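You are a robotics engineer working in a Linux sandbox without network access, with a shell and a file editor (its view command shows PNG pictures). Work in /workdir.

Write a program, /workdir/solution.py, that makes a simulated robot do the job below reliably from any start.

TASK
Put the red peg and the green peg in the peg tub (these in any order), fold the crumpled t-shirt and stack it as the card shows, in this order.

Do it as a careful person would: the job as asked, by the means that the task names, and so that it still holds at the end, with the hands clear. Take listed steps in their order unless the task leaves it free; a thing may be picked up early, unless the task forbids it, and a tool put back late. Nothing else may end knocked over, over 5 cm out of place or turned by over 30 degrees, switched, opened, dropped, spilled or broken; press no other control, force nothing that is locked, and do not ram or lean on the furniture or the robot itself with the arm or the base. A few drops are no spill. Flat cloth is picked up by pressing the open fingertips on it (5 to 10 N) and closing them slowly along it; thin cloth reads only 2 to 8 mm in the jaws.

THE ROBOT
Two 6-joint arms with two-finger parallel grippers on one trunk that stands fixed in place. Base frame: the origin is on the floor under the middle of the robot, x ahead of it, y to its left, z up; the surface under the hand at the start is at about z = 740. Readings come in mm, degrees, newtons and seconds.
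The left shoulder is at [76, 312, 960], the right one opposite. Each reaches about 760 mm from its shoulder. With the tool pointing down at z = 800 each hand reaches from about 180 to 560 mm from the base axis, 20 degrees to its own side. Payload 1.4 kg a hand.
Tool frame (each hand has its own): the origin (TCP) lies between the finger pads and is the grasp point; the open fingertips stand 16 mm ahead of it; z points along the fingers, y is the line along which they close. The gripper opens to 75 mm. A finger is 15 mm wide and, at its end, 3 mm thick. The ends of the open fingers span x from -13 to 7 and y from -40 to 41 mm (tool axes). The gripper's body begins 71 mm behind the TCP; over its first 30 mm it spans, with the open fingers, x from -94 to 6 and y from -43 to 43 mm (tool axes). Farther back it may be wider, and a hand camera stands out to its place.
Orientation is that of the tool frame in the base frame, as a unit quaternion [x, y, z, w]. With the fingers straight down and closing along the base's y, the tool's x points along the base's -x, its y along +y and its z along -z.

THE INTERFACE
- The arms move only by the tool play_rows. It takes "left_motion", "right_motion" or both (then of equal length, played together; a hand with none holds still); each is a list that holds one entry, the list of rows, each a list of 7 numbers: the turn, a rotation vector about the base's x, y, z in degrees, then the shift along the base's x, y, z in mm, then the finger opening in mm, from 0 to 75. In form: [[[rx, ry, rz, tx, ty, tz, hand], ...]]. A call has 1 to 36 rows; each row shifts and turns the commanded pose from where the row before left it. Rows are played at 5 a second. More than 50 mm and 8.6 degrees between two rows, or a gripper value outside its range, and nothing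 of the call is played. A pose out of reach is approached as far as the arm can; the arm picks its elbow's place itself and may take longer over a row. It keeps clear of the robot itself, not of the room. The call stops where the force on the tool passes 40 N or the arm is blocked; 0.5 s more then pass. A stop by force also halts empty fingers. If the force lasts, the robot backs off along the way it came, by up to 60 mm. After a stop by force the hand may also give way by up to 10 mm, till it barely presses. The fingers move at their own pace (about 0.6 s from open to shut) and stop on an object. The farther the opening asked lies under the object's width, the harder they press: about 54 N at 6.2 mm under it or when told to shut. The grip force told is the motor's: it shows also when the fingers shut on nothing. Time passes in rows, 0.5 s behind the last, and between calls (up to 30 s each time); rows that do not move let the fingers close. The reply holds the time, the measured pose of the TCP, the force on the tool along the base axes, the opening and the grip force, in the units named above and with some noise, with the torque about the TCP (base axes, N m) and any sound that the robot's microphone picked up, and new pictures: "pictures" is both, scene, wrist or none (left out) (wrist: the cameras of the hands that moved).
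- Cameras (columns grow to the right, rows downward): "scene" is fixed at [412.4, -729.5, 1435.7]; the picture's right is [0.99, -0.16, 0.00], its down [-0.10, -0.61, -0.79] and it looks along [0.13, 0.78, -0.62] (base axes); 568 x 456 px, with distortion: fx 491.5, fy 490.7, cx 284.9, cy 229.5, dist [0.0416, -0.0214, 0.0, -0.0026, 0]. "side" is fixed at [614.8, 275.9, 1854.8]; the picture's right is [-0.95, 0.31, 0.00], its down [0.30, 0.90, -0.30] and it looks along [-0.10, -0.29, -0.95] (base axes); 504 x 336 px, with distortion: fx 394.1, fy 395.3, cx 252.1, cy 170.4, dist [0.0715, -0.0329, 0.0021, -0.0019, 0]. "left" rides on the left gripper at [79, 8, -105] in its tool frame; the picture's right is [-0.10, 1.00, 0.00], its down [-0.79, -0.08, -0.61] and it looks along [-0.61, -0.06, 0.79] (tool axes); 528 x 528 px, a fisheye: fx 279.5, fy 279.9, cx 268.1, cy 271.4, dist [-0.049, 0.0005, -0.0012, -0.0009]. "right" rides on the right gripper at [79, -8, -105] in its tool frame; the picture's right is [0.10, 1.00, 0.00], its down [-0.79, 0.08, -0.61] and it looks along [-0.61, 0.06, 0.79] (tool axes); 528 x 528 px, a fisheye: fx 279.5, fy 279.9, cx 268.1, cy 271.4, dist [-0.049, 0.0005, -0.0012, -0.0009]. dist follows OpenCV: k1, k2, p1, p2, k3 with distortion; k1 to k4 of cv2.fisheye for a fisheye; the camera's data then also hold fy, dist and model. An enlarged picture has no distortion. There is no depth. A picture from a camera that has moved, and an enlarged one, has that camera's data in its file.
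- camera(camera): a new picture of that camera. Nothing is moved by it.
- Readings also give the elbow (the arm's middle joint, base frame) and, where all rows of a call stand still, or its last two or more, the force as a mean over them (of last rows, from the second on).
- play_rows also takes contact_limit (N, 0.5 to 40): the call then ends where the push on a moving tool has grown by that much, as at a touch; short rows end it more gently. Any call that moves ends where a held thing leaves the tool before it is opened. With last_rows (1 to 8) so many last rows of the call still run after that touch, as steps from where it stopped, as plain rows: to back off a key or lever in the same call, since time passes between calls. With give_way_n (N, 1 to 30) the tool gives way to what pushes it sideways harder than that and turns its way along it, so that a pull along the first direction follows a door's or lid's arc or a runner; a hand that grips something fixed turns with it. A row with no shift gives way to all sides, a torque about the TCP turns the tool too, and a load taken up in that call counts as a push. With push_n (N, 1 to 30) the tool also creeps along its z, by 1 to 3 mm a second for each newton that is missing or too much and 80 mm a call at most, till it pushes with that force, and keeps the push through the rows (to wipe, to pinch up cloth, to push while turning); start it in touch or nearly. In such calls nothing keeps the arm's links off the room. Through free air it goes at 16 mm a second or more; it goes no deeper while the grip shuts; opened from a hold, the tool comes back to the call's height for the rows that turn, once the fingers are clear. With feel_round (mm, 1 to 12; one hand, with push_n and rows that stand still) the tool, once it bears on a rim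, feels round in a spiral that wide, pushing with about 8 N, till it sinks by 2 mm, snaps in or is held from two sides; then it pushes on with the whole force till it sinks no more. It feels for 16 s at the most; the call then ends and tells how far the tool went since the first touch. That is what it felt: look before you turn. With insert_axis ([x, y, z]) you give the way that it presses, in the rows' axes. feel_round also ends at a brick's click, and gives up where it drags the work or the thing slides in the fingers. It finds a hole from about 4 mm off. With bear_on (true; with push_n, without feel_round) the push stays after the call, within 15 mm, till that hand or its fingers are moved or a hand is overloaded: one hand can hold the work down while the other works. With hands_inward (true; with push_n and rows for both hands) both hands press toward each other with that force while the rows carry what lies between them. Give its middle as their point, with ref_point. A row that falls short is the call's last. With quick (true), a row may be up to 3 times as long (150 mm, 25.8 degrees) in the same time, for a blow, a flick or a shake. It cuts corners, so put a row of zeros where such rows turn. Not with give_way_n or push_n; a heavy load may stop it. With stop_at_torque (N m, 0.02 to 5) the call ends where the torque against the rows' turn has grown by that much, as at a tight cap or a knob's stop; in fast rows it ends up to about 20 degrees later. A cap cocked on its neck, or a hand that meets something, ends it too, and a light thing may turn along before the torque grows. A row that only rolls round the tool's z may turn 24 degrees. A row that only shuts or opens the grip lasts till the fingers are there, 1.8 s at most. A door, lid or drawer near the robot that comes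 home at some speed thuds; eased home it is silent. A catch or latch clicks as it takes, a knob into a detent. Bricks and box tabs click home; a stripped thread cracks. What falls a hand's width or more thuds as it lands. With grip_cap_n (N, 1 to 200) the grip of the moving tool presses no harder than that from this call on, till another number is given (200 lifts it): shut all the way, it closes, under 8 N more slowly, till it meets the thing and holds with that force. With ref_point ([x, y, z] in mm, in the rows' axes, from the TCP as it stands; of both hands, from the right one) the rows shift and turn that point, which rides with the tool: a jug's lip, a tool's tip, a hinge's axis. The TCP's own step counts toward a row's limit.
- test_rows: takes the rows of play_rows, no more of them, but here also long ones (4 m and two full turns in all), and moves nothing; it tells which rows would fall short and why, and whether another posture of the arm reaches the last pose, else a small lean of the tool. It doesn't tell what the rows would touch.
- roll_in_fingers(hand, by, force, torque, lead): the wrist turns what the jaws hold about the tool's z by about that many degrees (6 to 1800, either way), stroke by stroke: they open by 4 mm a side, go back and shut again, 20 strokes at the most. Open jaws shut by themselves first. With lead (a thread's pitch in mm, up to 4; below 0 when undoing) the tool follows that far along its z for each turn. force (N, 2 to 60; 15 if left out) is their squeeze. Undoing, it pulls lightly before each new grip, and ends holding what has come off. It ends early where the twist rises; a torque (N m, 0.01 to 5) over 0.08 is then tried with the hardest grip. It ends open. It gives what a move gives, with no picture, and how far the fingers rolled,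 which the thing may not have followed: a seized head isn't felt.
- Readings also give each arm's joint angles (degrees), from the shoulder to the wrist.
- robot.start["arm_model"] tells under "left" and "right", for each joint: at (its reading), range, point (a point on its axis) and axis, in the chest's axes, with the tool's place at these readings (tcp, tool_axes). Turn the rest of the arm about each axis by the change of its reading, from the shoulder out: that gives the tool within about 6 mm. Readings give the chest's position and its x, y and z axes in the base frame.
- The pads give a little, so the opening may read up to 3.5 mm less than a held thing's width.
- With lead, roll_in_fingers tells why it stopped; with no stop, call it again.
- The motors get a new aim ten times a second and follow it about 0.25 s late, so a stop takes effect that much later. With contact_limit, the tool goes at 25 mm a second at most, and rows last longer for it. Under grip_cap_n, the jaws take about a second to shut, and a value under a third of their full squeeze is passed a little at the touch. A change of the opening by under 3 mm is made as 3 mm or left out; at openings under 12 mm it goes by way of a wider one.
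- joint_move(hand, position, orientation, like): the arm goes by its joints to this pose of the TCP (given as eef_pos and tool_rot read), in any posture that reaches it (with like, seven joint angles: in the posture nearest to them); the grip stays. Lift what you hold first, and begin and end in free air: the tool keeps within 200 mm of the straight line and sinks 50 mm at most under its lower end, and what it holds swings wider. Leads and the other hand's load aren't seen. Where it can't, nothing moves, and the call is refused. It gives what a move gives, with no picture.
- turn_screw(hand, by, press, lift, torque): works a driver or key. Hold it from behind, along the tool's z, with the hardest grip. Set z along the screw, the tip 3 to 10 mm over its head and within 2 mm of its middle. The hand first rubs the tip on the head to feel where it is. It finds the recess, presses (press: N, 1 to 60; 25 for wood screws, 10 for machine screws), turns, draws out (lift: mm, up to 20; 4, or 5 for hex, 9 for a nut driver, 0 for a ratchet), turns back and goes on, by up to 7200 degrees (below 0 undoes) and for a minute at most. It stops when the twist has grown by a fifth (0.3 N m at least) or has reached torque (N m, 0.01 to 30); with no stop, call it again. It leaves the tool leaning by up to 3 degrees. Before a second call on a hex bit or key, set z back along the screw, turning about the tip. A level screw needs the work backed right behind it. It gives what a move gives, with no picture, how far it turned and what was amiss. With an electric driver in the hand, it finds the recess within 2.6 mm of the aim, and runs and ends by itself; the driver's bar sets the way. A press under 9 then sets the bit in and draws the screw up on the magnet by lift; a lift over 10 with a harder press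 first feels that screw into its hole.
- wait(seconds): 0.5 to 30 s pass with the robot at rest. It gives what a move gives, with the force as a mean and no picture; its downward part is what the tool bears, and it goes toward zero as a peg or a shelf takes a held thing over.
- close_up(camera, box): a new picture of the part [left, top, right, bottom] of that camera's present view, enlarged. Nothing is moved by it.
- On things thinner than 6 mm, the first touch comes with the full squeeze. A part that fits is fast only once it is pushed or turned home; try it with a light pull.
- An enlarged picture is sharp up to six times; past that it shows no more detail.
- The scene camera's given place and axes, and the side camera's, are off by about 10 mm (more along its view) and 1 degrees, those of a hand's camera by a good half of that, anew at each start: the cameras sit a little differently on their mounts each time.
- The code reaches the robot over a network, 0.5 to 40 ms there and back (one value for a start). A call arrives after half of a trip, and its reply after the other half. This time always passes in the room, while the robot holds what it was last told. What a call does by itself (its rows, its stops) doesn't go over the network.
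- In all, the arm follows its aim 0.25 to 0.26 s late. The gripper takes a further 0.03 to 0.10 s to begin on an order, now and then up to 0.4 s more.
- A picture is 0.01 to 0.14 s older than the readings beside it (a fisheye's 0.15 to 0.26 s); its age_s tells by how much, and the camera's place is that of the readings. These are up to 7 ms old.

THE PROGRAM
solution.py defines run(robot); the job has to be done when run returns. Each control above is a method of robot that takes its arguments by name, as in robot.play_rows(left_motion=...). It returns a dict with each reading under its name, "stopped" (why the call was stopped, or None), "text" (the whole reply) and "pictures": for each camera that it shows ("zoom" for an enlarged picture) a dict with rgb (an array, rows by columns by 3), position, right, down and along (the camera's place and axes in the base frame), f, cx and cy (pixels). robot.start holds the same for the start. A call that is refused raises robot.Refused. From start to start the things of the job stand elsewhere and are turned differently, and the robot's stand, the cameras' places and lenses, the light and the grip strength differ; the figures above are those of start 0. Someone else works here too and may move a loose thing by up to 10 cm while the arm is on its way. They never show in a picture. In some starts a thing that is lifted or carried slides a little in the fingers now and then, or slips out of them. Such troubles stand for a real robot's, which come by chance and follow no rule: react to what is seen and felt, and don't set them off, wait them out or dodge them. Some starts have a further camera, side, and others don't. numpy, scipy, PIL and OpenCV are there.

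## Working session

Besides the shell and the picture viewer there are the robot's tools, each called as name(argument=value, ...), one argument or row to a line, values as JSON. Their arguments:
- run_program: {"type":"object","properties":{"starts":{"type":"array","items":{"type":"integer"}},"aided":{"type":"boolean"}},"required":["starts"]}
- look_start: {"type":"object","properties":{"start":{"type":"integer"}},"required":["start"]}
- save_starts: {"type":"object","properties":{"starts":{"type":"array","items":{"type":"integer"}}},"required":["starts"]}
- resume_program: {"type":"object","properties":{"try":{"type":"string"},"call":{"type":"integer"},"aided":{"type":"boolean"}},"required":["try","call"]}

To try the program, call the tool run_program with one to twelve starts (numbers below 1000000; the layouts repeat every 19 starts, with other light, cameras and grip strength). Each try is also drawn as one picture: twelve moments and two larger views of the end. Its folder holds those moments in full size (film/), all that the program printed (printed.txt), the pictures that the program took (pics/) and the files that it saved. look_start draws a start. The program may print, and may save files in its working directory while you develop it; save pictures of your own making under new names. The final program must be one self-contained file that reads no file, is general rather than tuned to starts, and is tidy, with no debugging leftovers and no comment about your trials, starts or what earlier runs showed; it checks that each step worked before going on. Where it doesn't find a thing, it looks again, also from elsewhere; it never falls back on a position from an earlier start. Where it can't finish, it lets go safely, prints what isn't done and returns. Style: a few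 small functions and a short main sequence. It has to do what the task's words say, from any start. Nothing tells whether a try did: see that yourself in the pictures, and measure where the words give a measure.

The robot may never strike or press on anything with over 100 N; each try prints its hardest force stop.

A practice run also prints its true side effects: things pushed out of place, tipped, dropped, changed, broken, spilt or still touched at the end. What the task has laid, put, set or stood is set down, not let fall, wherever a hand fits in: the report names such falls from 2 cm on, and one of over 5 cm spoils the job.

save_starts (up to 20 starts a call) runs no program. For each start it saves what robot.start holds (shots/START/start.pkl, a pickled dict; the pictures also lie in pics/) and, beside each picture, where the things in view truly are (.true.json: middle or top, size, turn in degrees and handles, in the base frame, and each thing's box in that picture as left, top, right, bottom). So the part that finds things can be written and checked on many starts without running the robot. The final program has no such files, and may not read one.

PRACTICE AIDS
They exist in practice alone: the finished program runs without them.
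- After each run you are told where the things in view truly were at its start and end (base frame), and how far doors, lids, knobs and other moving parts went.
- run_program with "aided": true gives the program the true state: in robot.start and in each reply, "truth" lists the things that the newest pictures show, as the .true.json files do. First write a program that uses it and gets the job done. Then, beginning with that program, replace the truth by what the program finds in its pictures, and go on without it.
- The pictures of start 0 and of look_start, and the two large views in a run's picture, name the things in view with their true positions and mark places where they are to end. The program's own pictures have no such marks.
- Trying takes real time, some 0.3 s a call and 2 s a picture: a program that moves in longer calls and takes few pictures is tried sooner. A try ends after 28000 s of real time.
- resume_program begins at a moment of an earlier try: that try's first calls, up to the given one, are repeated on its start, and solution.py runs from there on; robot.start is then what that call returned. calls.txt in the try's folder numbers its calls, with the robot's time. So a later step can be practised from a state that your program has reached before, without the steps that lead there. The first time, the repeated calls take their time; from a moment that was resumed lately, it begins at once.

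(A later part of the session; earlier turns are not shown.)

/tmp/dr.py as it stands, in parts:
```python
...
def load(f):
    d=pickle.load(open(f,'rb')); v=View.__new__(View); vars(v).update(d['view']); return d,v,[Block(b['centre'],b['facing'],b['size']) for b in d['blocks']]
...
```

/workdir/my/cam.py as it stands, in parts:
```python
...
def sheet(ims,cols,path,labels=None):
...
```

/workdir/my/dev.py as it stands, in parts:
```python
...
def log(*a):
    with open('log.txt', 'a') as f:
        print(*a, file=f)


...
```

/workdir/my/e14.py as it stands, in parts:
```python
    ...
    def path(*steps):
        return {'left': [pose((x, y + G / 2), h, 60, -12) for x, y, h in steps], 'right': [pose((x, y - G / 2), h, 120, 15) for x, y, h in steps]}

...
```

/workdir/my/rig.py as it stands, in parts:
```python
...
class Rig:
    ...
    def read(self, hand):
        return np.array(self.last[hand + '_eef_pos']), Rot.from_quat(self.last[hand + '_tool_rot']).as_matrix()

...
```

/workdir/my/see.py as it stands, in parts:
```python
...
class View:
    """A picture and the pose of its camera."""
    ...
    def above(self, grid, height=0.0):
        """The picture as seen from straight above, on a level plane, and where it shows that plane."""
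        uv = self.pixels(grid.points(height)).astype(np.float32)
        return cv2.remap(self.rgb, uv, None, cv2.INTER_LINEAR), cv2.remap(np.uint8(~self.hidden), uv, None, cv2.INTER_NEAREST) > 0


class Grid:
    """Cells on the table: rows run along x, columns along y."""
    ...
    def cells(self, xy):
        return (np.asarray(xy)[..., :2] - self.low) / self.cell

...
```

```bash
cd /workdir && grep -A14 -m1 "^fetch" runs/052_start3/log.txt | cut -c1-260; echo; grep -A14 -m1 "^fetch" runs/052_start0/log.txt | cut -c1-260; cat my/pv.py | head -30
```

```text
fetch False [258.7 123.3 790.  -85.4  -0.   -0.   50. ]
  [585.9|4109] l [260 122 918] e[ 2 -1 -2  0  0  0] F[ 4 -3  2] w50.0 f0
pinch {'left': array([258.7, 123.3, 790. , -85.4,  -0. ,  -0. ,  50. ])}
  [587.7|4117] l [257 122 793] e[-2 -2  1  0  0  0] F[0 0 1] w50.0 f0
  [589.5|4153] l [260 123 788] e[ 2 -1  5  0 -1  0] F[ 0 -1  4] w4.8 f25
  [595.9|4174] l [ 302 -197  779] e[2 2 0 0 0 0] F[-5 12  1] w0.0 f39
## fetched t=595.9 top 816.0 [[397, 159, 788], [401, 107, 789], [387, 182, 793], [343, 93, 803], [444, 112, 783]]
  [598.0|4178] l [ 298 -197  885] e[-2  3 -5  0  0  0] F[-3  8 -2] w50.0 f0
  [600.0|4182] l [238 296 957] e[ 4  1 -3  0  0  0] F[-2  0 -2] w74.8 f0 r [ 298 -218 1088] e[-1 -3 -2  0  0 -1] F[-1  0 -4] w74.8 f0
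locate 63 [-0.7  0.3  0.2 -1.3 -1.5  0.3] 0.26
locate 67 [-0.6  0.4  0.2 -0.9 -2.3  1. ] 0.19
## 37 look t=601.1 open 0.28 top 816.0 [[397, 159, 788], [401, 107, 789], [387, 182, 793], [343, 93, 803], [444, 112, 783]]
  [603.3|4189] l [ 333  131 1015] e[1 2 0 0 0 0] F[-3  1 -4] w74.8 f0 r [ 283 -451  958] e[ 3 -1 -2  0  0  1] F[-5  0  0] w74.8 f0
locate 57 [ 0.2  0.7  0.  -2.  -0.8  1.6] 0.26
locate 56 [ 0.1  0.6 -0.  -2.8  0.8  1.4] 0.23

fetch False [262.3 149.7 790.  -88.1  -0.   -0.   50. ]
  [303.4|1846] l [263 148 920] e[ 0 -1  0  0  0  0] F[ 3 -3  2] w49.8 f0
pinch {'left': array([262.3, 149.7, 790. , -88.1,  -0. ,  -0. ,  50. ])}
  [305.1|1852] l [263 146 794] e[ 0 -3  2  0  0  0] F[-1  0  2] w49.8 f0
  [306.9|1878] l [266 147 788] e[ 3 -2  4  0 -1  0] F[ 2 -2  3] w4.8 f20
  [313.9|1904] l [ 301 -199  780] e[1 1 0 0 0 0] F[-3  7  1] w0.0 f40
## fetched t=313.9 top 819.0 [[368, 164, 788], [374, 97, 789], [353, 204, 793], [369, 112, 796], [454, 134, 781]]
  [315.8|1907] l [ 300 -200  883] e[ 0  0 -7  0  0  0] F[ 0  2 -1] w49.8 f0
  [317.8|1909] l [237 295 959] e[ 1  0 -1  1 -1  0] F[ 4 -1  1] w75.0 f0 r [ 302 -217 1089] e[ 2 -3 -1  0  0  0] F[ 0  0 -4] w74.8 f0
locate 64 [-0.3  0.5  0.7 -1.1  1.2 -1.9] 0.26
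locate 66 [-0.3  0.5  0.7 -0.9  1.5 -2.1] 0.24
## 32 look t=318.8 open 0.29 top 819.0 [[368, 164, 788], [374, 97, 789], [353, 204, 793], [369, 112, 796], [454, 134, 781]]
  [321.1|1914] l [ 338  155 1016] e[1 3 1 0 0 0] F[-5  1 -3] w75.0 f0 r [ 282 -454  960] e[ 2 -4 -1  0  0  0] F[-4  3 -2] w74.8 f0
locate 69 [ 0.4  0.   0.2  1.  -4.8 -2. ] 0.4
locate 64 [ 0.2  0.2  0.1 -0.7 -0.4 -0.2] 0.29
"""pv.py RUN starts [n]: last n pile views in the pile's true frame with the pile's true outline"""
import sys,glob,pickle,re,os
exec(''.join(open(f'/workdir/my/{n}.py').read() for n in ('kin','see')))
sys.path.insert(0,'/workdir/my'); import cam, json
run=sys.argv[1]; ims=[]; names=[]; n=int(sys.argv[3]) if len(sys.argv)>3 else 1
for s in sys.argv[2].split(','):
    fs=sorted(glob.glob(f'/workdir/runs/{run}_start{s}/k*_pile.pkl'))[-n:]
    for f in fs:
        d=pickle.load(open(f,'rb')); v=View.__new__(View); vars(v).update(d['view']); b=d['blocks'][0]
        c=b['centre']; G=Grid(c-170,c+170,0.85)
        im=np.ascontiguousarray(v.above(G,52)[0][::-1,::-1]); px=lambda q:tuple(np.int32(np.array(G.shape)-1-G.cells(np.array(q)[:2]))[::-1].tolist())
        box=[c+np.array(o)@b['axes'] for o in((118,95),(118,-95),(-111,-95),(-111,95))]
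        cv2.polylines(im,[np.array([px(q) for q in box])],True,(0,0,255),1)
        if t:=d.get('truth'):
            cv2.polylines(im,[np.array([px(q) for q in t['corners']])],True,(255,0,255),1)
            for nm,q in zip(('H1','H2','S1','S2','N'),t['own_corners']+[t['neck']]):
                cv2.circle(im,px(q),2,(255,0,255),-1); cv2.putText(im,nm,px(q),0,.4,(0,0,255),1)
        ims.append(im[:400,:400]); names.append(s+' '+f.split('/')[-1][1:-4])
cam.sheet(ims,4,'/workdir/my/a.png',names)
```

```bash
cd /workdir && cat > /tmp/pv2.py <<'E'
import sys,glob,pickle,re,os
exec(''.join(open(f'/workdir/my/{n}.py').read() for n in ('kin','see')))
sys.path.insert(0,'/workdir/my'); import cam, json
run=sys.argv[1]; ims=[]; names=[]
for s in sys.argv[2].split(','):
    fs=sorted(glob.glob(f'/workdir/runs/{run}_start{s}/k*.pkl'))
    tags=[f.split('_')[-1][:-4] for f in fs]
    i=tags.index('laid'); sel=[fs[i-2]]+[f for f,t in zip(fs[i:],tags[i:]) if t=='pile'][:2] if 0 else [f for f,t in zip(fs[i:],tags[i:]) if t=='pile'][:2]
    for f in sel:
        d=pickle.load(open(f,'rb')); v=View.__new__(View); vars(v).update(d['view']); b=d['blocks'][0]
        c=b['centre']; G=Grid(c-170,c+170,0.85)
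        im=np.ascontiguousarray(v.above(G,52)[0][::-1,::-1]); px=lambda q:tuple(np.int32(np.array(G.shape)-1-G.cells(np.array(q)[:2]))[::-1].tolist())
        box=[c+np.array(o)@b['axes'] for o in((118,95),(118,-95),(-111,-95),(-111,95))]
        cv2.polylines(im,[np.array([px(q) for q in box])],True,(0,0,255),1)
        if t:=d.get('truth'):
            cv2.polylines(im,[np.array([px(q) for q in t['corners']])],True,(255,0,255),1)
            for nm,q in zip(('H1','H2','S1','S2','N'),t['own_corners']+[t['neck']]):
                cv2.circle(im,px(q),2,(255,0,255),-1); cv2.putText(im,nm,px(q),0,.4,(0,0,255),1)
        ims.append(im[:400,:400]); names.append(s+' '+f.split('/')[-1][1:-4])
cam.sheet(ims,4,'/workdir/my/a.png',names)
E
python3 /tmp/pv2.py 052 0,3,4,6,7,8,12,15
```

```text
Traceback (most recent call last):
  File "/tmp/pv2.py", line 8, in <module>
    i=tags.index('laid'); sel=[fs[i-2]]+[f for f,t in zip(fs[i:],tags[i:]) if t=='pile'][:2] if 0 else [f for f,t in zip(fs[i:],tags[i:]) if t=='pile'][:2]
ValueError: 'laid' is not in list
```

View /workdir/my/a.png

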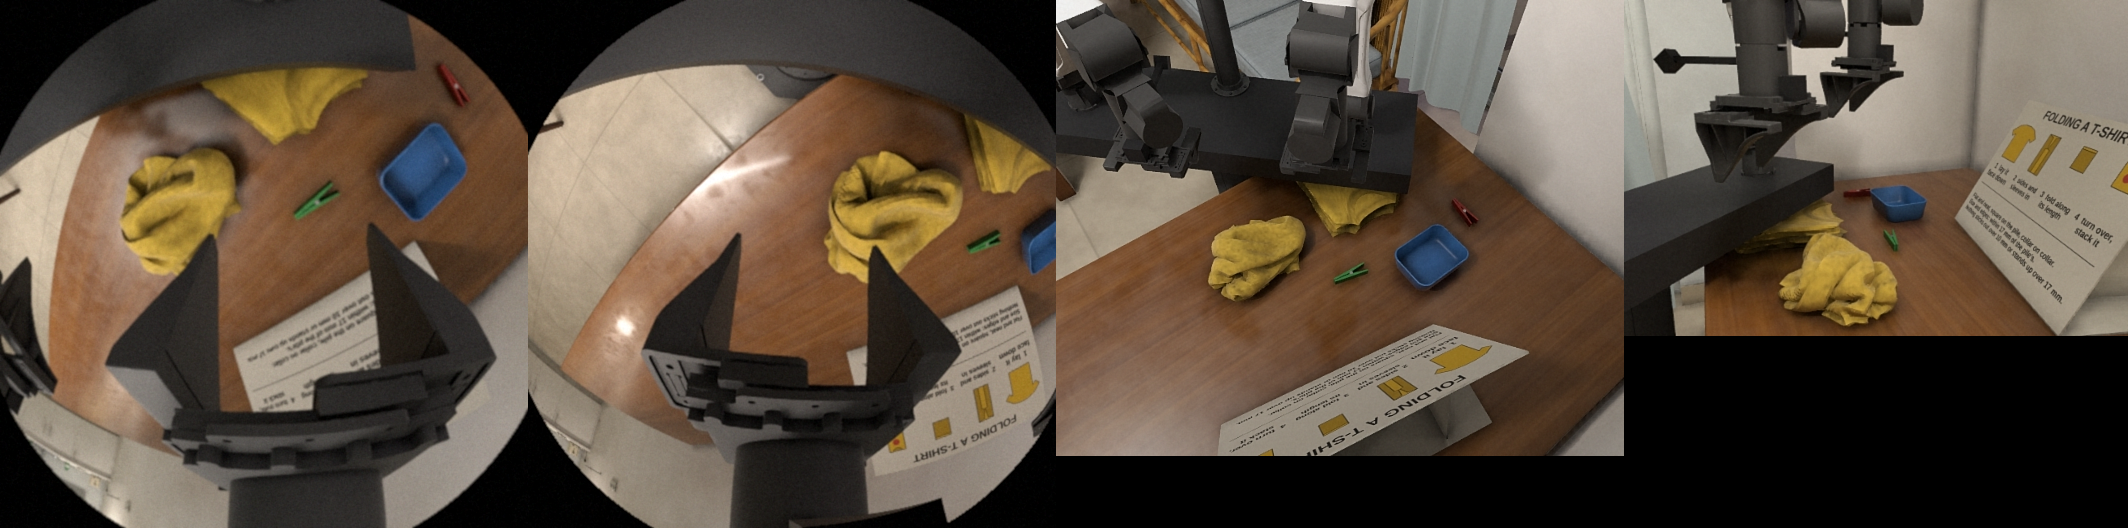

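```bash
cd /workdir && ls runs/052_start4/*.pkl | tr '\n' ' '; sed -i "s/^    i=tags.index('laid').*/    i=tags.index('packet'); sel=[f for f,t in zip(fs[i:],tags[i:]) if t=='pile'][:2]/" /tmp/pv2.py && python3 /tmp/pv2.py 052 0,3,4,6,7,8,12,15
```

```text
runs/052_start4/k01_look.pkl runs/052_start4/k02_look.pkl runs/052_start4/k03_look.pkl runs/052_start4/k04_look.pkl runs/052_start4/k05_look.pkl runs/052_start4/k06_look.pkl runs/052_start4/k07_look.pkl runs/052_start4/k08_strip.pkl runs/052_start4/k09_strip.pkl runs/052_start4/k10_drawn.pkl runs/052_start4/k11_pile.pkl runs/052_start4/k12_packet.pkl runs/052_start4/k15_pile.pkl runs/052_start4/k23_pile.pkl runs/052_start4/rig.pkl 
```

View /workdir/my/a.png

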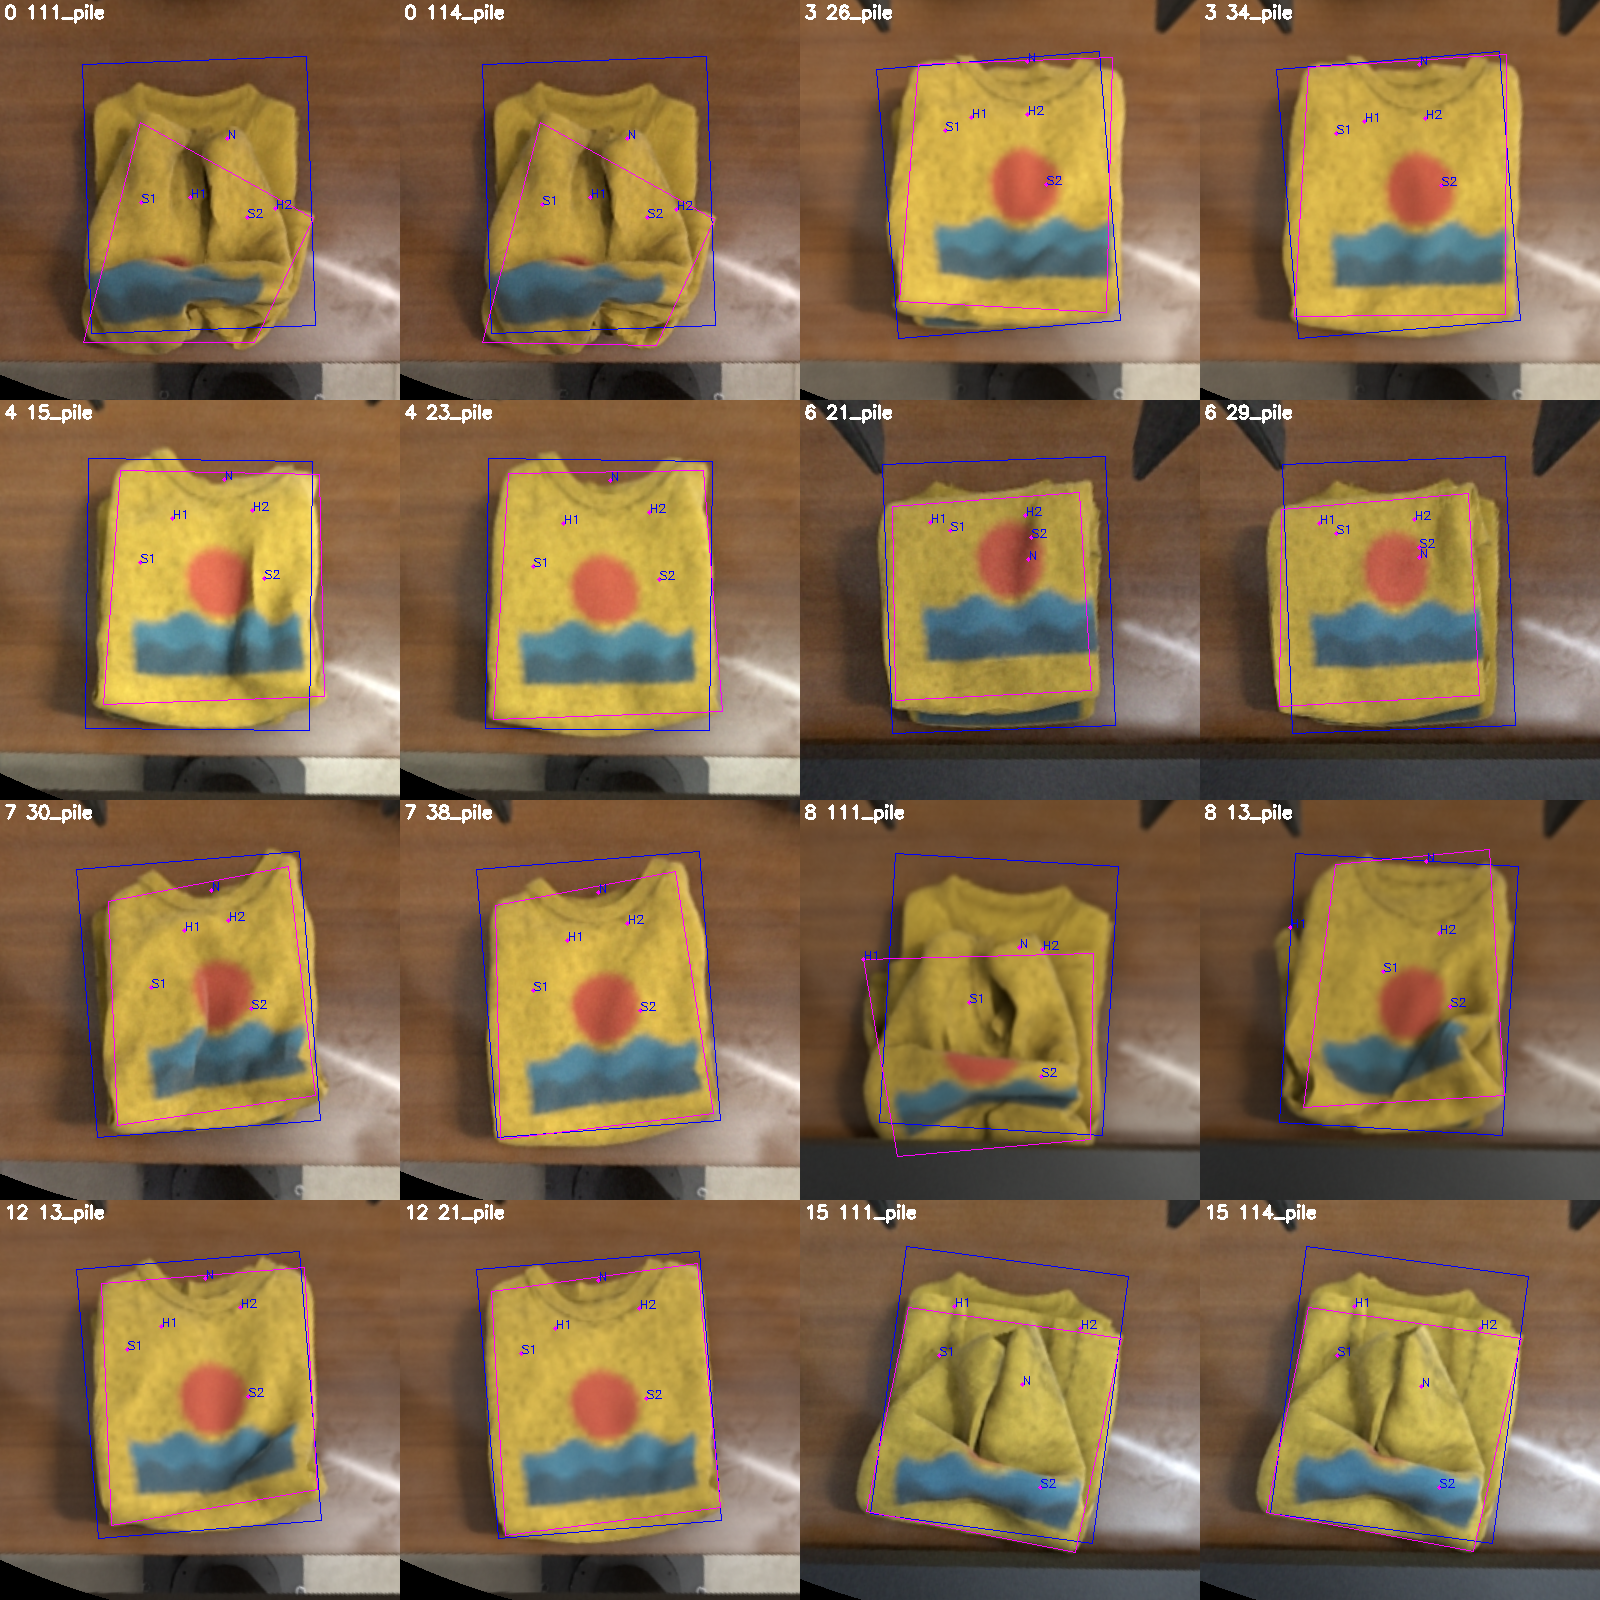

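```bash
cd /workdir && cat my/pairs.py; F=$(python3 my/pairs.py 052 2,3,7,11); echo $F | wc -w; H=3 G="(170,-680),(660,-60)" python3 my/show.py 1.7 6 $F; python3 -c "
from PIL import Image; print(Image.open('/workdir/my/a.png').size)"
```

```text
import sys,glob,re
# files of diagonal looks and the looks after them
out=[]
for s in sys.argv[2].split(','):
    d=f'/workdir/runs/{sys.argv[1]}_start{s}'; k=None; ks=[]; L=open(d+'/log.txt').read().split('\n')
    for l in L:
        if m:=re.match(r'## (\d+) look',l): 
            k=int(m[1])
            if ks and len(ks[-1])==1: ks[-1].append(k)
        if l.startswith('turn'): ks.append([k])
    out+=[f'{d}/k{k:02d}_look.pkl' for p in ks if len(p)==2 for k in p]
print(*out)
38
(2190, 2023)
```

View /workdir/my/a.png

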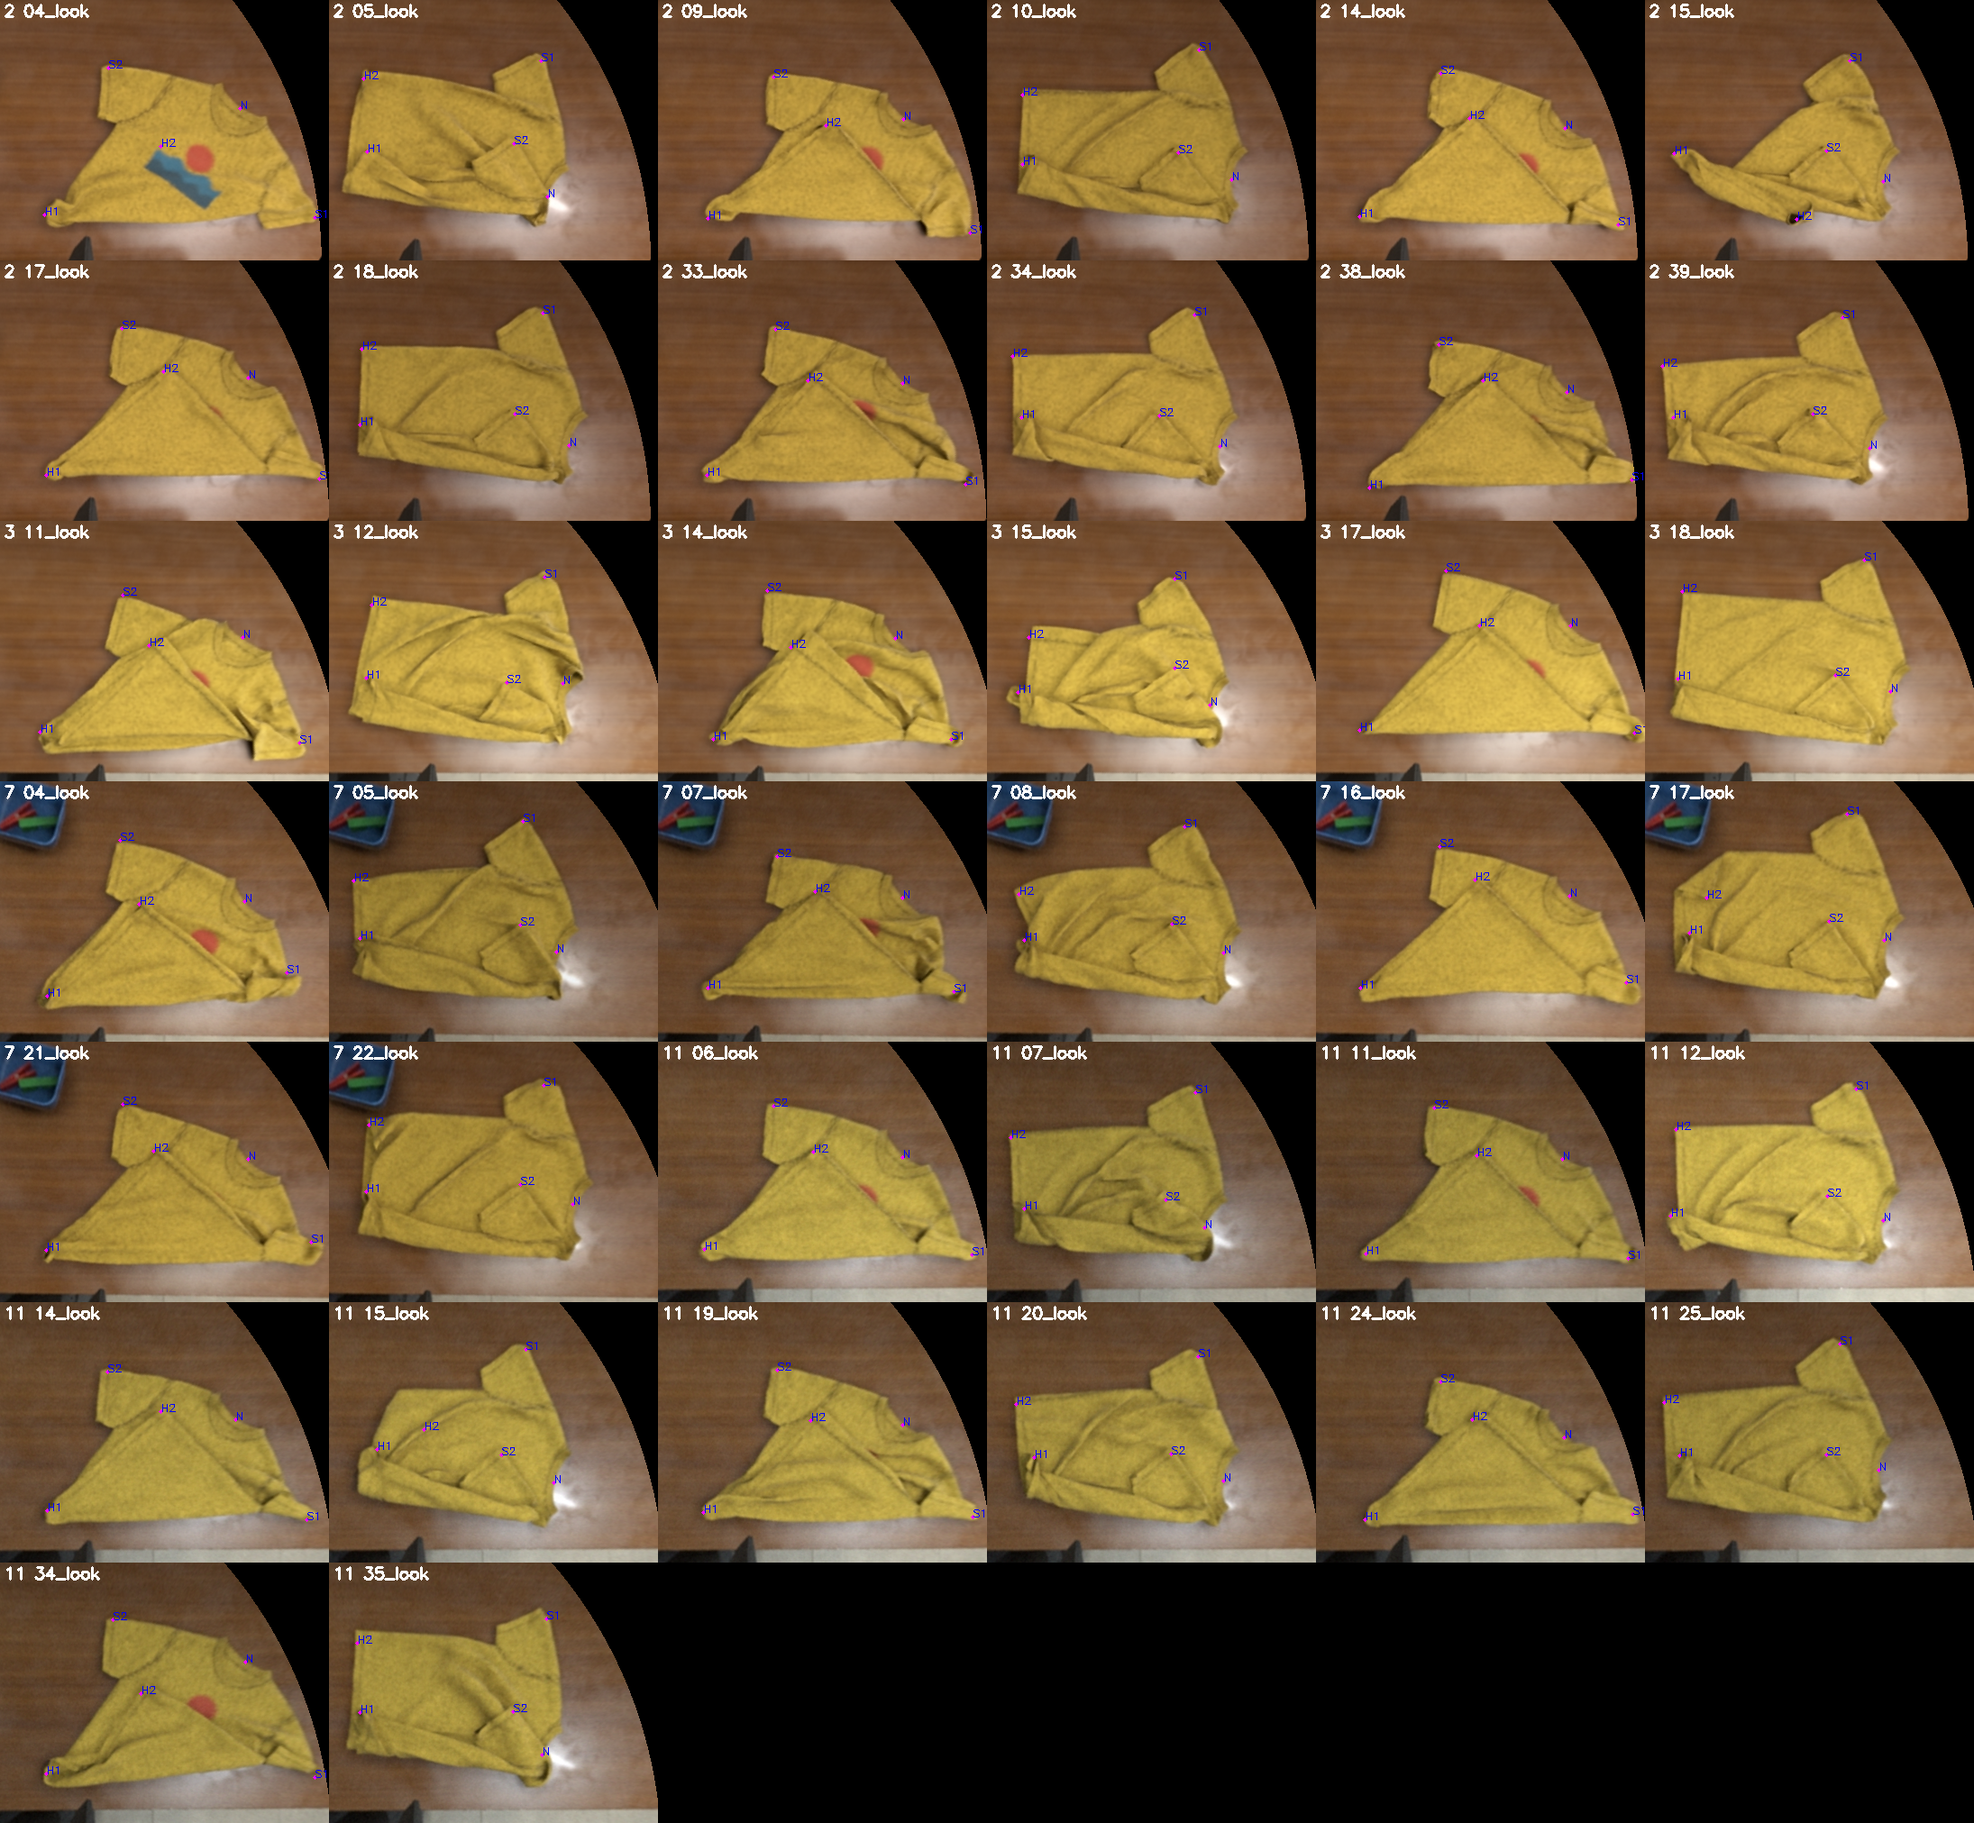

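```bash
cd /workdir && cat my/shirt.py && cat > my/seq.py <<'E'
"""seq.py RUNS: state/action sequences"""
import sys,glob,re,ast,numpy as np,pickle
exec(''.join(open(f'/workdir/my/{n}.py').read() for n in ('kin','see')))
N=['H1','H2','S1','S2','N']
G=Grid((150,-720),(700,0),4) if 0 else None
for run in sys.argv[1].split(','):
  for d in sorted(glob.glob(f'/workdir/runs/{run}_start*'),key=lambda s:int(s.split('start')[-1])):
    try: L=open(d+'/log.txt').read().split('\n')
    except: continue
    out=[]; pts=None; pin=False
    for l in L:
        if m:=re.match(r'## (\d+) look .*?(\[\[.*)',l): pts=np.array(ast.literal_eval(m[2])); k=int(m[1]); pin=True
        elif l.startswith('fit') and pts is not None:
            w=l.split(); sh=w[1]; ar=float(w[-1]); pr=w[-2]=='True'; mis=w[-3]
            out.append(f" {k}:{'-' if sh=='None' else sh[:4].upper()}{'+' if pr else ''}{ar/1000:.0f}"+(f"/{mis[2:]}" if sh=='flat' else '')+(f"z{pts[1,2]-740}" if sh=='diagonal' else ''))
        elif l.startswith('pinch') and pin and pts is not None:
            pin=False; hs=re.findall(r"'(left|right)': array\(\[([^\]]*)\]",l); t=[]
            for h,a in hs:
                p=np.array([float(x) for x in a.split(',')[:2]]); dd=np.linalg.norm(pts[:,:2]-p,axis=1); t.append(N[dd.argmin()] if dd.min()<60 else '?')
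            out.append('('+','.join(t)+')')
        elif l.startswith('far {'): out.append(' FOLD')
        elif l.startswith('held'): out.append(' STACK'); break
    print(run,d.split('start')[-1],''.join(out))
E
python3 my/seq.py 049,051,052
```

```text
# ---------------------------------------------------------------- seeing the shirt

WORK = Grid((100, -800), (800, 400), 2.0)
HALF = np.array([(158, 0), (164, 256), (205, 250), (235, 340), (139, 397), (53, 438), (0, 420)])
WHOLE = np.r_[HALF, HALF[-2::-1] * (-1, 1)]
YOKELESS_HALF = np.array([(152, 0), (160, 210), (245, 265), (240, 295), (150, 300), (0, 312)])
SHAPES = {'flat': (WHOLE, -90), 'diagonal': (WHOLE, -38), 'mirrored': (WHOLE, 38), 'yokeless': (np.r_[YOKELESS_HALF, YOKELESS_HALF[::-1] * (-1, 1)], 180)}
FAR_SLEEVE = ((150, 235), (300, 235), (300, 460), (125, 460))
CLEAR_OF_HOLD = WORK.points()[..., 0] > 325


class Flat:
    """Where the shirt lies if it is flat. Its own axes: u from its middle to the left of the way it faces, v from its hem."""

    def __init__(self, x):
        self.x, self.facing = x, wrap(x[2])
        self.axes = np.array([way(x[2] + 90), way(x[2])])
        self.hem = x[:2] - 215 * self.axes[1]

    def place(self, uv):
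        return self.hem + np.asarray(uv) @ self.axes

    def own(self, xy):
        return (xy - self.hem) @ self.axes.T


class Shirt:
    """The loose shirt as a view shows it."""

    def __init__(self, view, blocks, height=3):
        rgb, seen = view.above(WORK, height)
        masks = colours(rgb)
        for block in blocks:
            seen &= ~ndimage.binary_dilation(block.cover(view, WORK), iterations=6)
        parts, count = ndimage.label(ndimage.binary_opening(ndimage.binary_closing(masks['cloth'] & seen, iterations=2)))
        self.mask = ndimage.binary_fill_holes(parts == np.argmax([0, *ndimage.sum(masks['yellow'], parts, range(1, count + 1))])) & (count > 0)
        self.evidence = np.where(self.mask, 1, np.where(seen & ~masks['dark'], -1, -0.3))
        self.places = WORK.xy(np.argwhere(self.mask))
        self.area = len(self.places) * WORK.cell ** 2
        self.shows_print = (self.mask & masks['teal']).sum() * WORK.cell ** 2 > 100

    def around(self, place):
        return self.places[length(self.places - place) < 40]

    def edge(self, place):
        """A place on the outline, and the way from there into the cloth."""
        return place, unit(self.around(place).mean(0) - place)

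    def bluntness(self, place):
        """The share of a place's surroundings that is cloth."""
        return len(self.around(place)) * WORK.cell ** 2 / (np.pi * 40 ** 2)

    def tips(self, toward):
        """The corners of the outline, those farthest in a direction and the sharp ones first."""
        return sorted(hull(self.places), key=lambda place: 200 * self.bluntness(place) - place @ toward)

    def fit(self, outline, guess, region):
        """The share of the cloth in a region that doesn't match an outline, and where near a guess that matches best."""
        evidence = self.evidence * region
        flat = Flat(climb(lambda x: evidence[WORK.fill(Flat(x).place(outline))].sum(), guess, (15, 15, 8)))
        return (WORK.fill(flat.place(outline)) != self.mask)[region].sum() / max(1, (self.mask & region).sum()), flat

    def recognise(self):
        """The name of the shape that it lies in (None if it is none of the known ones), how ill it fits, and where."""
        found = [(0.115, None, None)]
        for shape, (outline, facing) in SHAPES.items():
            misfit, flat = self.fit(outline, np.r_[320, self.places[:, 1].mean(), facing], CLEAR_OF_HOLD)
            if shape == 'flat':
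                misfit, flat = self.fit(outline, flat.x, CLEAR_OF_HOLD & ~WORK.fill(flat.place(FAR_SLEEVE)))
            if self.area > 83000 and flat.x[0] > 240 and abs(wrap(flat.facing - facing)) < 22:
                found.append((misfit, shape, flat))
        misfit, shape, flat = min(found, key=lambda fit: fit[0])
        log('fit', shape, flat and flat.x, '%.3f' % misfit, self.shows_print, self.area)  # dev
        return shape, misfit, flat

    def hem_corner(self, flat, side):
        """The outline's corner at the hem, on the side of high (1) or low (-1) u."""
        gaps = length(self.places - flat.place((158 * side, 0)))
        near = self.places[gaps < gaps.min() + 70]
        return near[(flat.own(near) @ (side, -1)).argmax()]

    def sides(self, flat, vs, axis=1):
        """The lowest and the highest u of the outline at each of these v, or with axis 0 the other way round."""
        own = flat.own(self.places)
        return np.array([np.percentile(band, (0, 100)) if len(band := own[abs(own[:, axis] - v) < 4, 1 - axis]) else (0, 0) for v in vs])
051 1  1:-30(H1) 2:-47(S1) 3:-51(H1,S1) 4:DIAG+105z2(H1,?) 5:FLAT113/012 FOLD(S1) STACK
051 2  1:-30(?) 2:-43(S1) 3:-60(H1,S1) 4:DIAG+91z4(H1,?) 5:FLAT103/036(H1) 6:-51(H1,S1) 7:-81(N) 8:-+48(H1,N) 9:-+85(S1) 10:-56(H1,S1) 11:-78(S1) 12:-+67(H1,S1) 13:DIAG+98z2(H1,?) 14:FLAT102/042(H1)
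051 5  1:-31(?) 2:-46(S1) 3:-+74(H1,S1) 4:DIAG+101z4(H1,?) 5:FLAT117/030 FOLD(S1) STACK
051 6  1:-30(?) 2:-+51(S1) 3:-+64(H1,?) 4:-+83(S1) 5:-+81(H1,S1) 6:DIAG+109z9(H1,?) 7:FLAT113/017 FOLD(S1) 14:-50(N) 15:-+52(N,H2) 16:-64(?) 17:-+60(N,?)
051 7  1:-32(?) 2:-48(N) 3:-+61(H1,?) 4:-81(S1) 5:-+60(H1,S1) 6:DIAG+91z8(H1,?) 7:FLAT114/038(H1) 8:-71(H1,S1) 9:DIAG88z9(H1,?) 10:FLAT100/039(H1) 11:-62(H1,N) 12:-67(N) 13:-66(H1) 14:-58(S1,H1) 15:MIRR104(H1) 16:-49(H1,N)
051 10  1:-31(?) 2:-48(S1) 3:-+61(H1,S1) 4:DIAG+96z1(H1,?) 5:FLAT116/013 FOLD(S1) STACK
051 13  1:-29(H1) 2:-39(S1) 3:-59(H1,S1) 4:DIAG+105z2(H1,?) 5:FLAT109/022 FOLD(S1) STACK
051 14  1:-31(?) 2:-42(S1) 3:-59(H1,S1) 4:DIAG+107z2(H1,?) 5:FLAT118/008 FOLD(S1) STACK
051 15  1:-31(?) 2:-+41(S1) 3:-64(H1,S1) 4:-86(S1) 5:-56(S2,S1) 6:YOKE112(H1) 7:-69(H1,S1) 8:DIAG95z11(H1,?) 9:FLAT102/020(?) 10:-42(H1,S1) 11:DIAG96z12(H1,?) 12:FLAT101/038(H1) 13:-56(H1,S1) 14:-83(N) 15:-+50(H1,N) 16:-+88(S1)
051 16  1:-34(H1) 2:-47(N) 3:-+67(H1,?) 4:DIAG+89z1(H1,?) 5:FLAT119/019 FOLD(S1) STACK
051 17  1:-30(?) 2:-41(S1) 3:-+53(H1,S1) 4:DIAG+85z2(H1,H2) 5:FLAT105/036(H1) 6:-49(H1,S1) 7:DIAG92z6(H1,?) 8:FLAT98/033(?) 9:-59(H1,N) 10:-73(S1) 11:-+60(S2,S1) 12:YOKE105(H1) 13:-59(H1,S1) 14:DIAG93z16(H1,?)
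051 18  1:-32(H1) 2:-+53(S1) 3:-+57(H1,S1) 4:DIAG+105z2(H1,?) 5:FLAT116/013 FOLD(S1) STACK
052 0  1:-31(H1) 2:-43(S1) 3:-55(H1,S1) 4:DIAG+98z2(H1,?) 5:FLAT114/022 FOLD(S1) STACK
052 2  1:-30(?) 2:-+48(S1) 3:-+61(H1,S1) 4:DIAG+100z1(H1,?) 5:FLAT100/045(S1) 6:-63(S2,S1) 7:YOKE105(H1) 8:-50(H1,S1) 9:DIAG93z24(H1,?) 10:FLAT100/027(S1) 11:-54(S2,S1) 12:YOKE103(H1) 13:-53(H1,S1) 14:DIAG91z16(H1,?) 15:-70(S1) 16:-62(H1,S1) 17:DIAG92z10(H1,?) 18:FLAT101/029 FOLD(S1) 21:-70(?) 22:-70(H1,?) 23:-73(N) 24:-49(H1,?) 25:-75(?) 26:-70(H1,?) 27:-76(N) 28:-63(H1,?) 29:FLAT84/102(S1) 30:-44(S2,S1) 31:YOKE104(H1) 32:-63(H1,S1) 33:DIAG90z20(H1,?) 34:FLAT95/035(S1) 35:-64(S2,S1) 36:YOKE100(H1) 37:-61(H1,S1) 38:DIAG86z18(H1,?) 39:FLAT91/051(S1)
052 3  1:-31(?) 2:-+46(S1) 3:-67(H1) 4:-55(?,?) 5:FLAT84/064(H1) 6:-65(S1,H1) 7:MIRR102(H1) 8:-49(H1,N) 9:-100(S1) 10:-57(H1,S1) 11:DIAG95z23(H1,?) 12:FLAT105/030(S1) 13:-53(H1,S1) 14:DIAG92z24(H1,?) 15:-84(S1) 16:-64(H1,S1) 17:DIAG98z17(H1,?) 18:FLAT115/012 FOLD(S1) STACK
052 4  1:-30(?) 2:-+44(S1) 3:-+70(S2,S1) 4:YOKE105(H1) 5:-59(H1,S1) 6:DIAG94z21(H1,?) 7:FLAT107/028 FOLD(S1) STACK
052 6  1:-30(?) 2:-+47(S1) 3:-+59(H2) 6:-+59(?) 7:-+60(N,H1) 8:FLAT+89/075(S1) 9:-61(S1,H1) 10:MIRR100(H1) 11:-63(H1,S1) 12:DIAG+104z2(H1,?) 13:FLAT117/010 FOLD(S1) STACK
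052 7  1:-32(?) 2:-47(S1) 3:-56(H1,S1) 4:DIAG96z21(H1,?) 5:FLAT101/050(S1) 6:-59(H1,S1) 7:DIAG87z14(H1,?) 8:FLAT99/072(S1) 9:-65(H1,S1) 10:-+91(S1) 11:-54(S2,S1) 12:YOKE111(H1) 13:-68(H1,N) 14:-96(S1) 15:-77(H1,S1) 16:DIAG92z17(H1,?) 17:FLAT109/070(S1) 18:-57(S2,S1) 19:YOKE114(H1) 20:-58(H1,S1) 21:DIAG96z15(H1,?) 22:FLAT112/030 FOLD(S1) STACK
052 8  1:-31(H1) 2:-55(S1) 3:-54(H1,S1) 4:DIAG+104z2(H1,?) 5:FLAT117/005 FOLD(S1) STACK
052 9 
052 11  1:-32(?) 2:-47(S1) 3:-70(S2,S1) 4:YOKE117(H1) 5:-71(H1,S1) 6:DIAG95z16(H1,?) 7:FLAT98/071(S1) 8:-+55(S2,S1) 9:YOKE103(H1) 10:-63(H1,S1) 11:DIAG96z12(H1,?) 12:FLAT106/038(S1) 13:-62(H1,S1) 14:DIAG91z17(H1,?) 15:-91(S1) 16:-58(S2,S1) 17:YOKE100(H1) 18:-59(H1,S1) 19:DIAG93z9(H1,?) 20:FLAT99/058(S1) 21:-+55(S2,S1) 22:YOKE103(H1) 23:-62(H1,S1) 24:DIAG89z19(H1,?) 25:FLAT105/031 FOLD(S1) 28:-69(N) 29:-48(H1,?) 30:-72(?) 31:-52(H1,N) 32:-74(S1) 33:-62(H1,S1) 34:DIAG102z7(H1,?) 35:FLAT101/061(S1) 36:-+65(H1) 37:-40(N,H1) 38:-+78(H1) 39:-+56(?,H1)
052 12  1:-32(?) 2:-45(S1) 3:FLAT+87/099(H1,S1) 4:DIAG+92z2(H1,H2) 5:FLAT111/020 FOLD(S1) STACK
052 15  1:-32(?) 2:-+50(S1) 3:-47(H1,S1) 4:DIAG89z14(H1,?) 5:FLAT116/016 FOLD(S1) STACK
052 17  1:-30(?) 2:-42(?) 3:-64(H1,?) 4:-62(S1) 5:-64(H1,?) 6:-68(S1) 7:-58(S2,S1) 8:YOKE102(H1) 9:-65(H1,S1) 10:DIAG94z6(H1,?) 11:FLAT106/025 FOLD(S1) 14:-68(?) 15:-52(H1,?) 16:-78(N) 17:-63(H1,?) 18:-64(N) 19:-57(H1,?) 20:-65(N) 21:-62(H1,?) 22:-64(N) 23:-64(H1,?) 24:-66(N) 25:-67(H1,?) 26:-+67(?) 27:-+53(?,?) 28:-+75(N) 29:-61(?,N) 30:-+92(?) 31:-74(H1,S1) 32:-+77(?) 33:-73(H1,S1) 34:-+73(N) 35:-+65(H2,N) 36:-+86(S2) 37:-55(H2,S2) 38:DIAG111z2(H2,?) 39:FLAT+107/033(H1) 40:-+60(H1,N) 41:-+77(N)
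```

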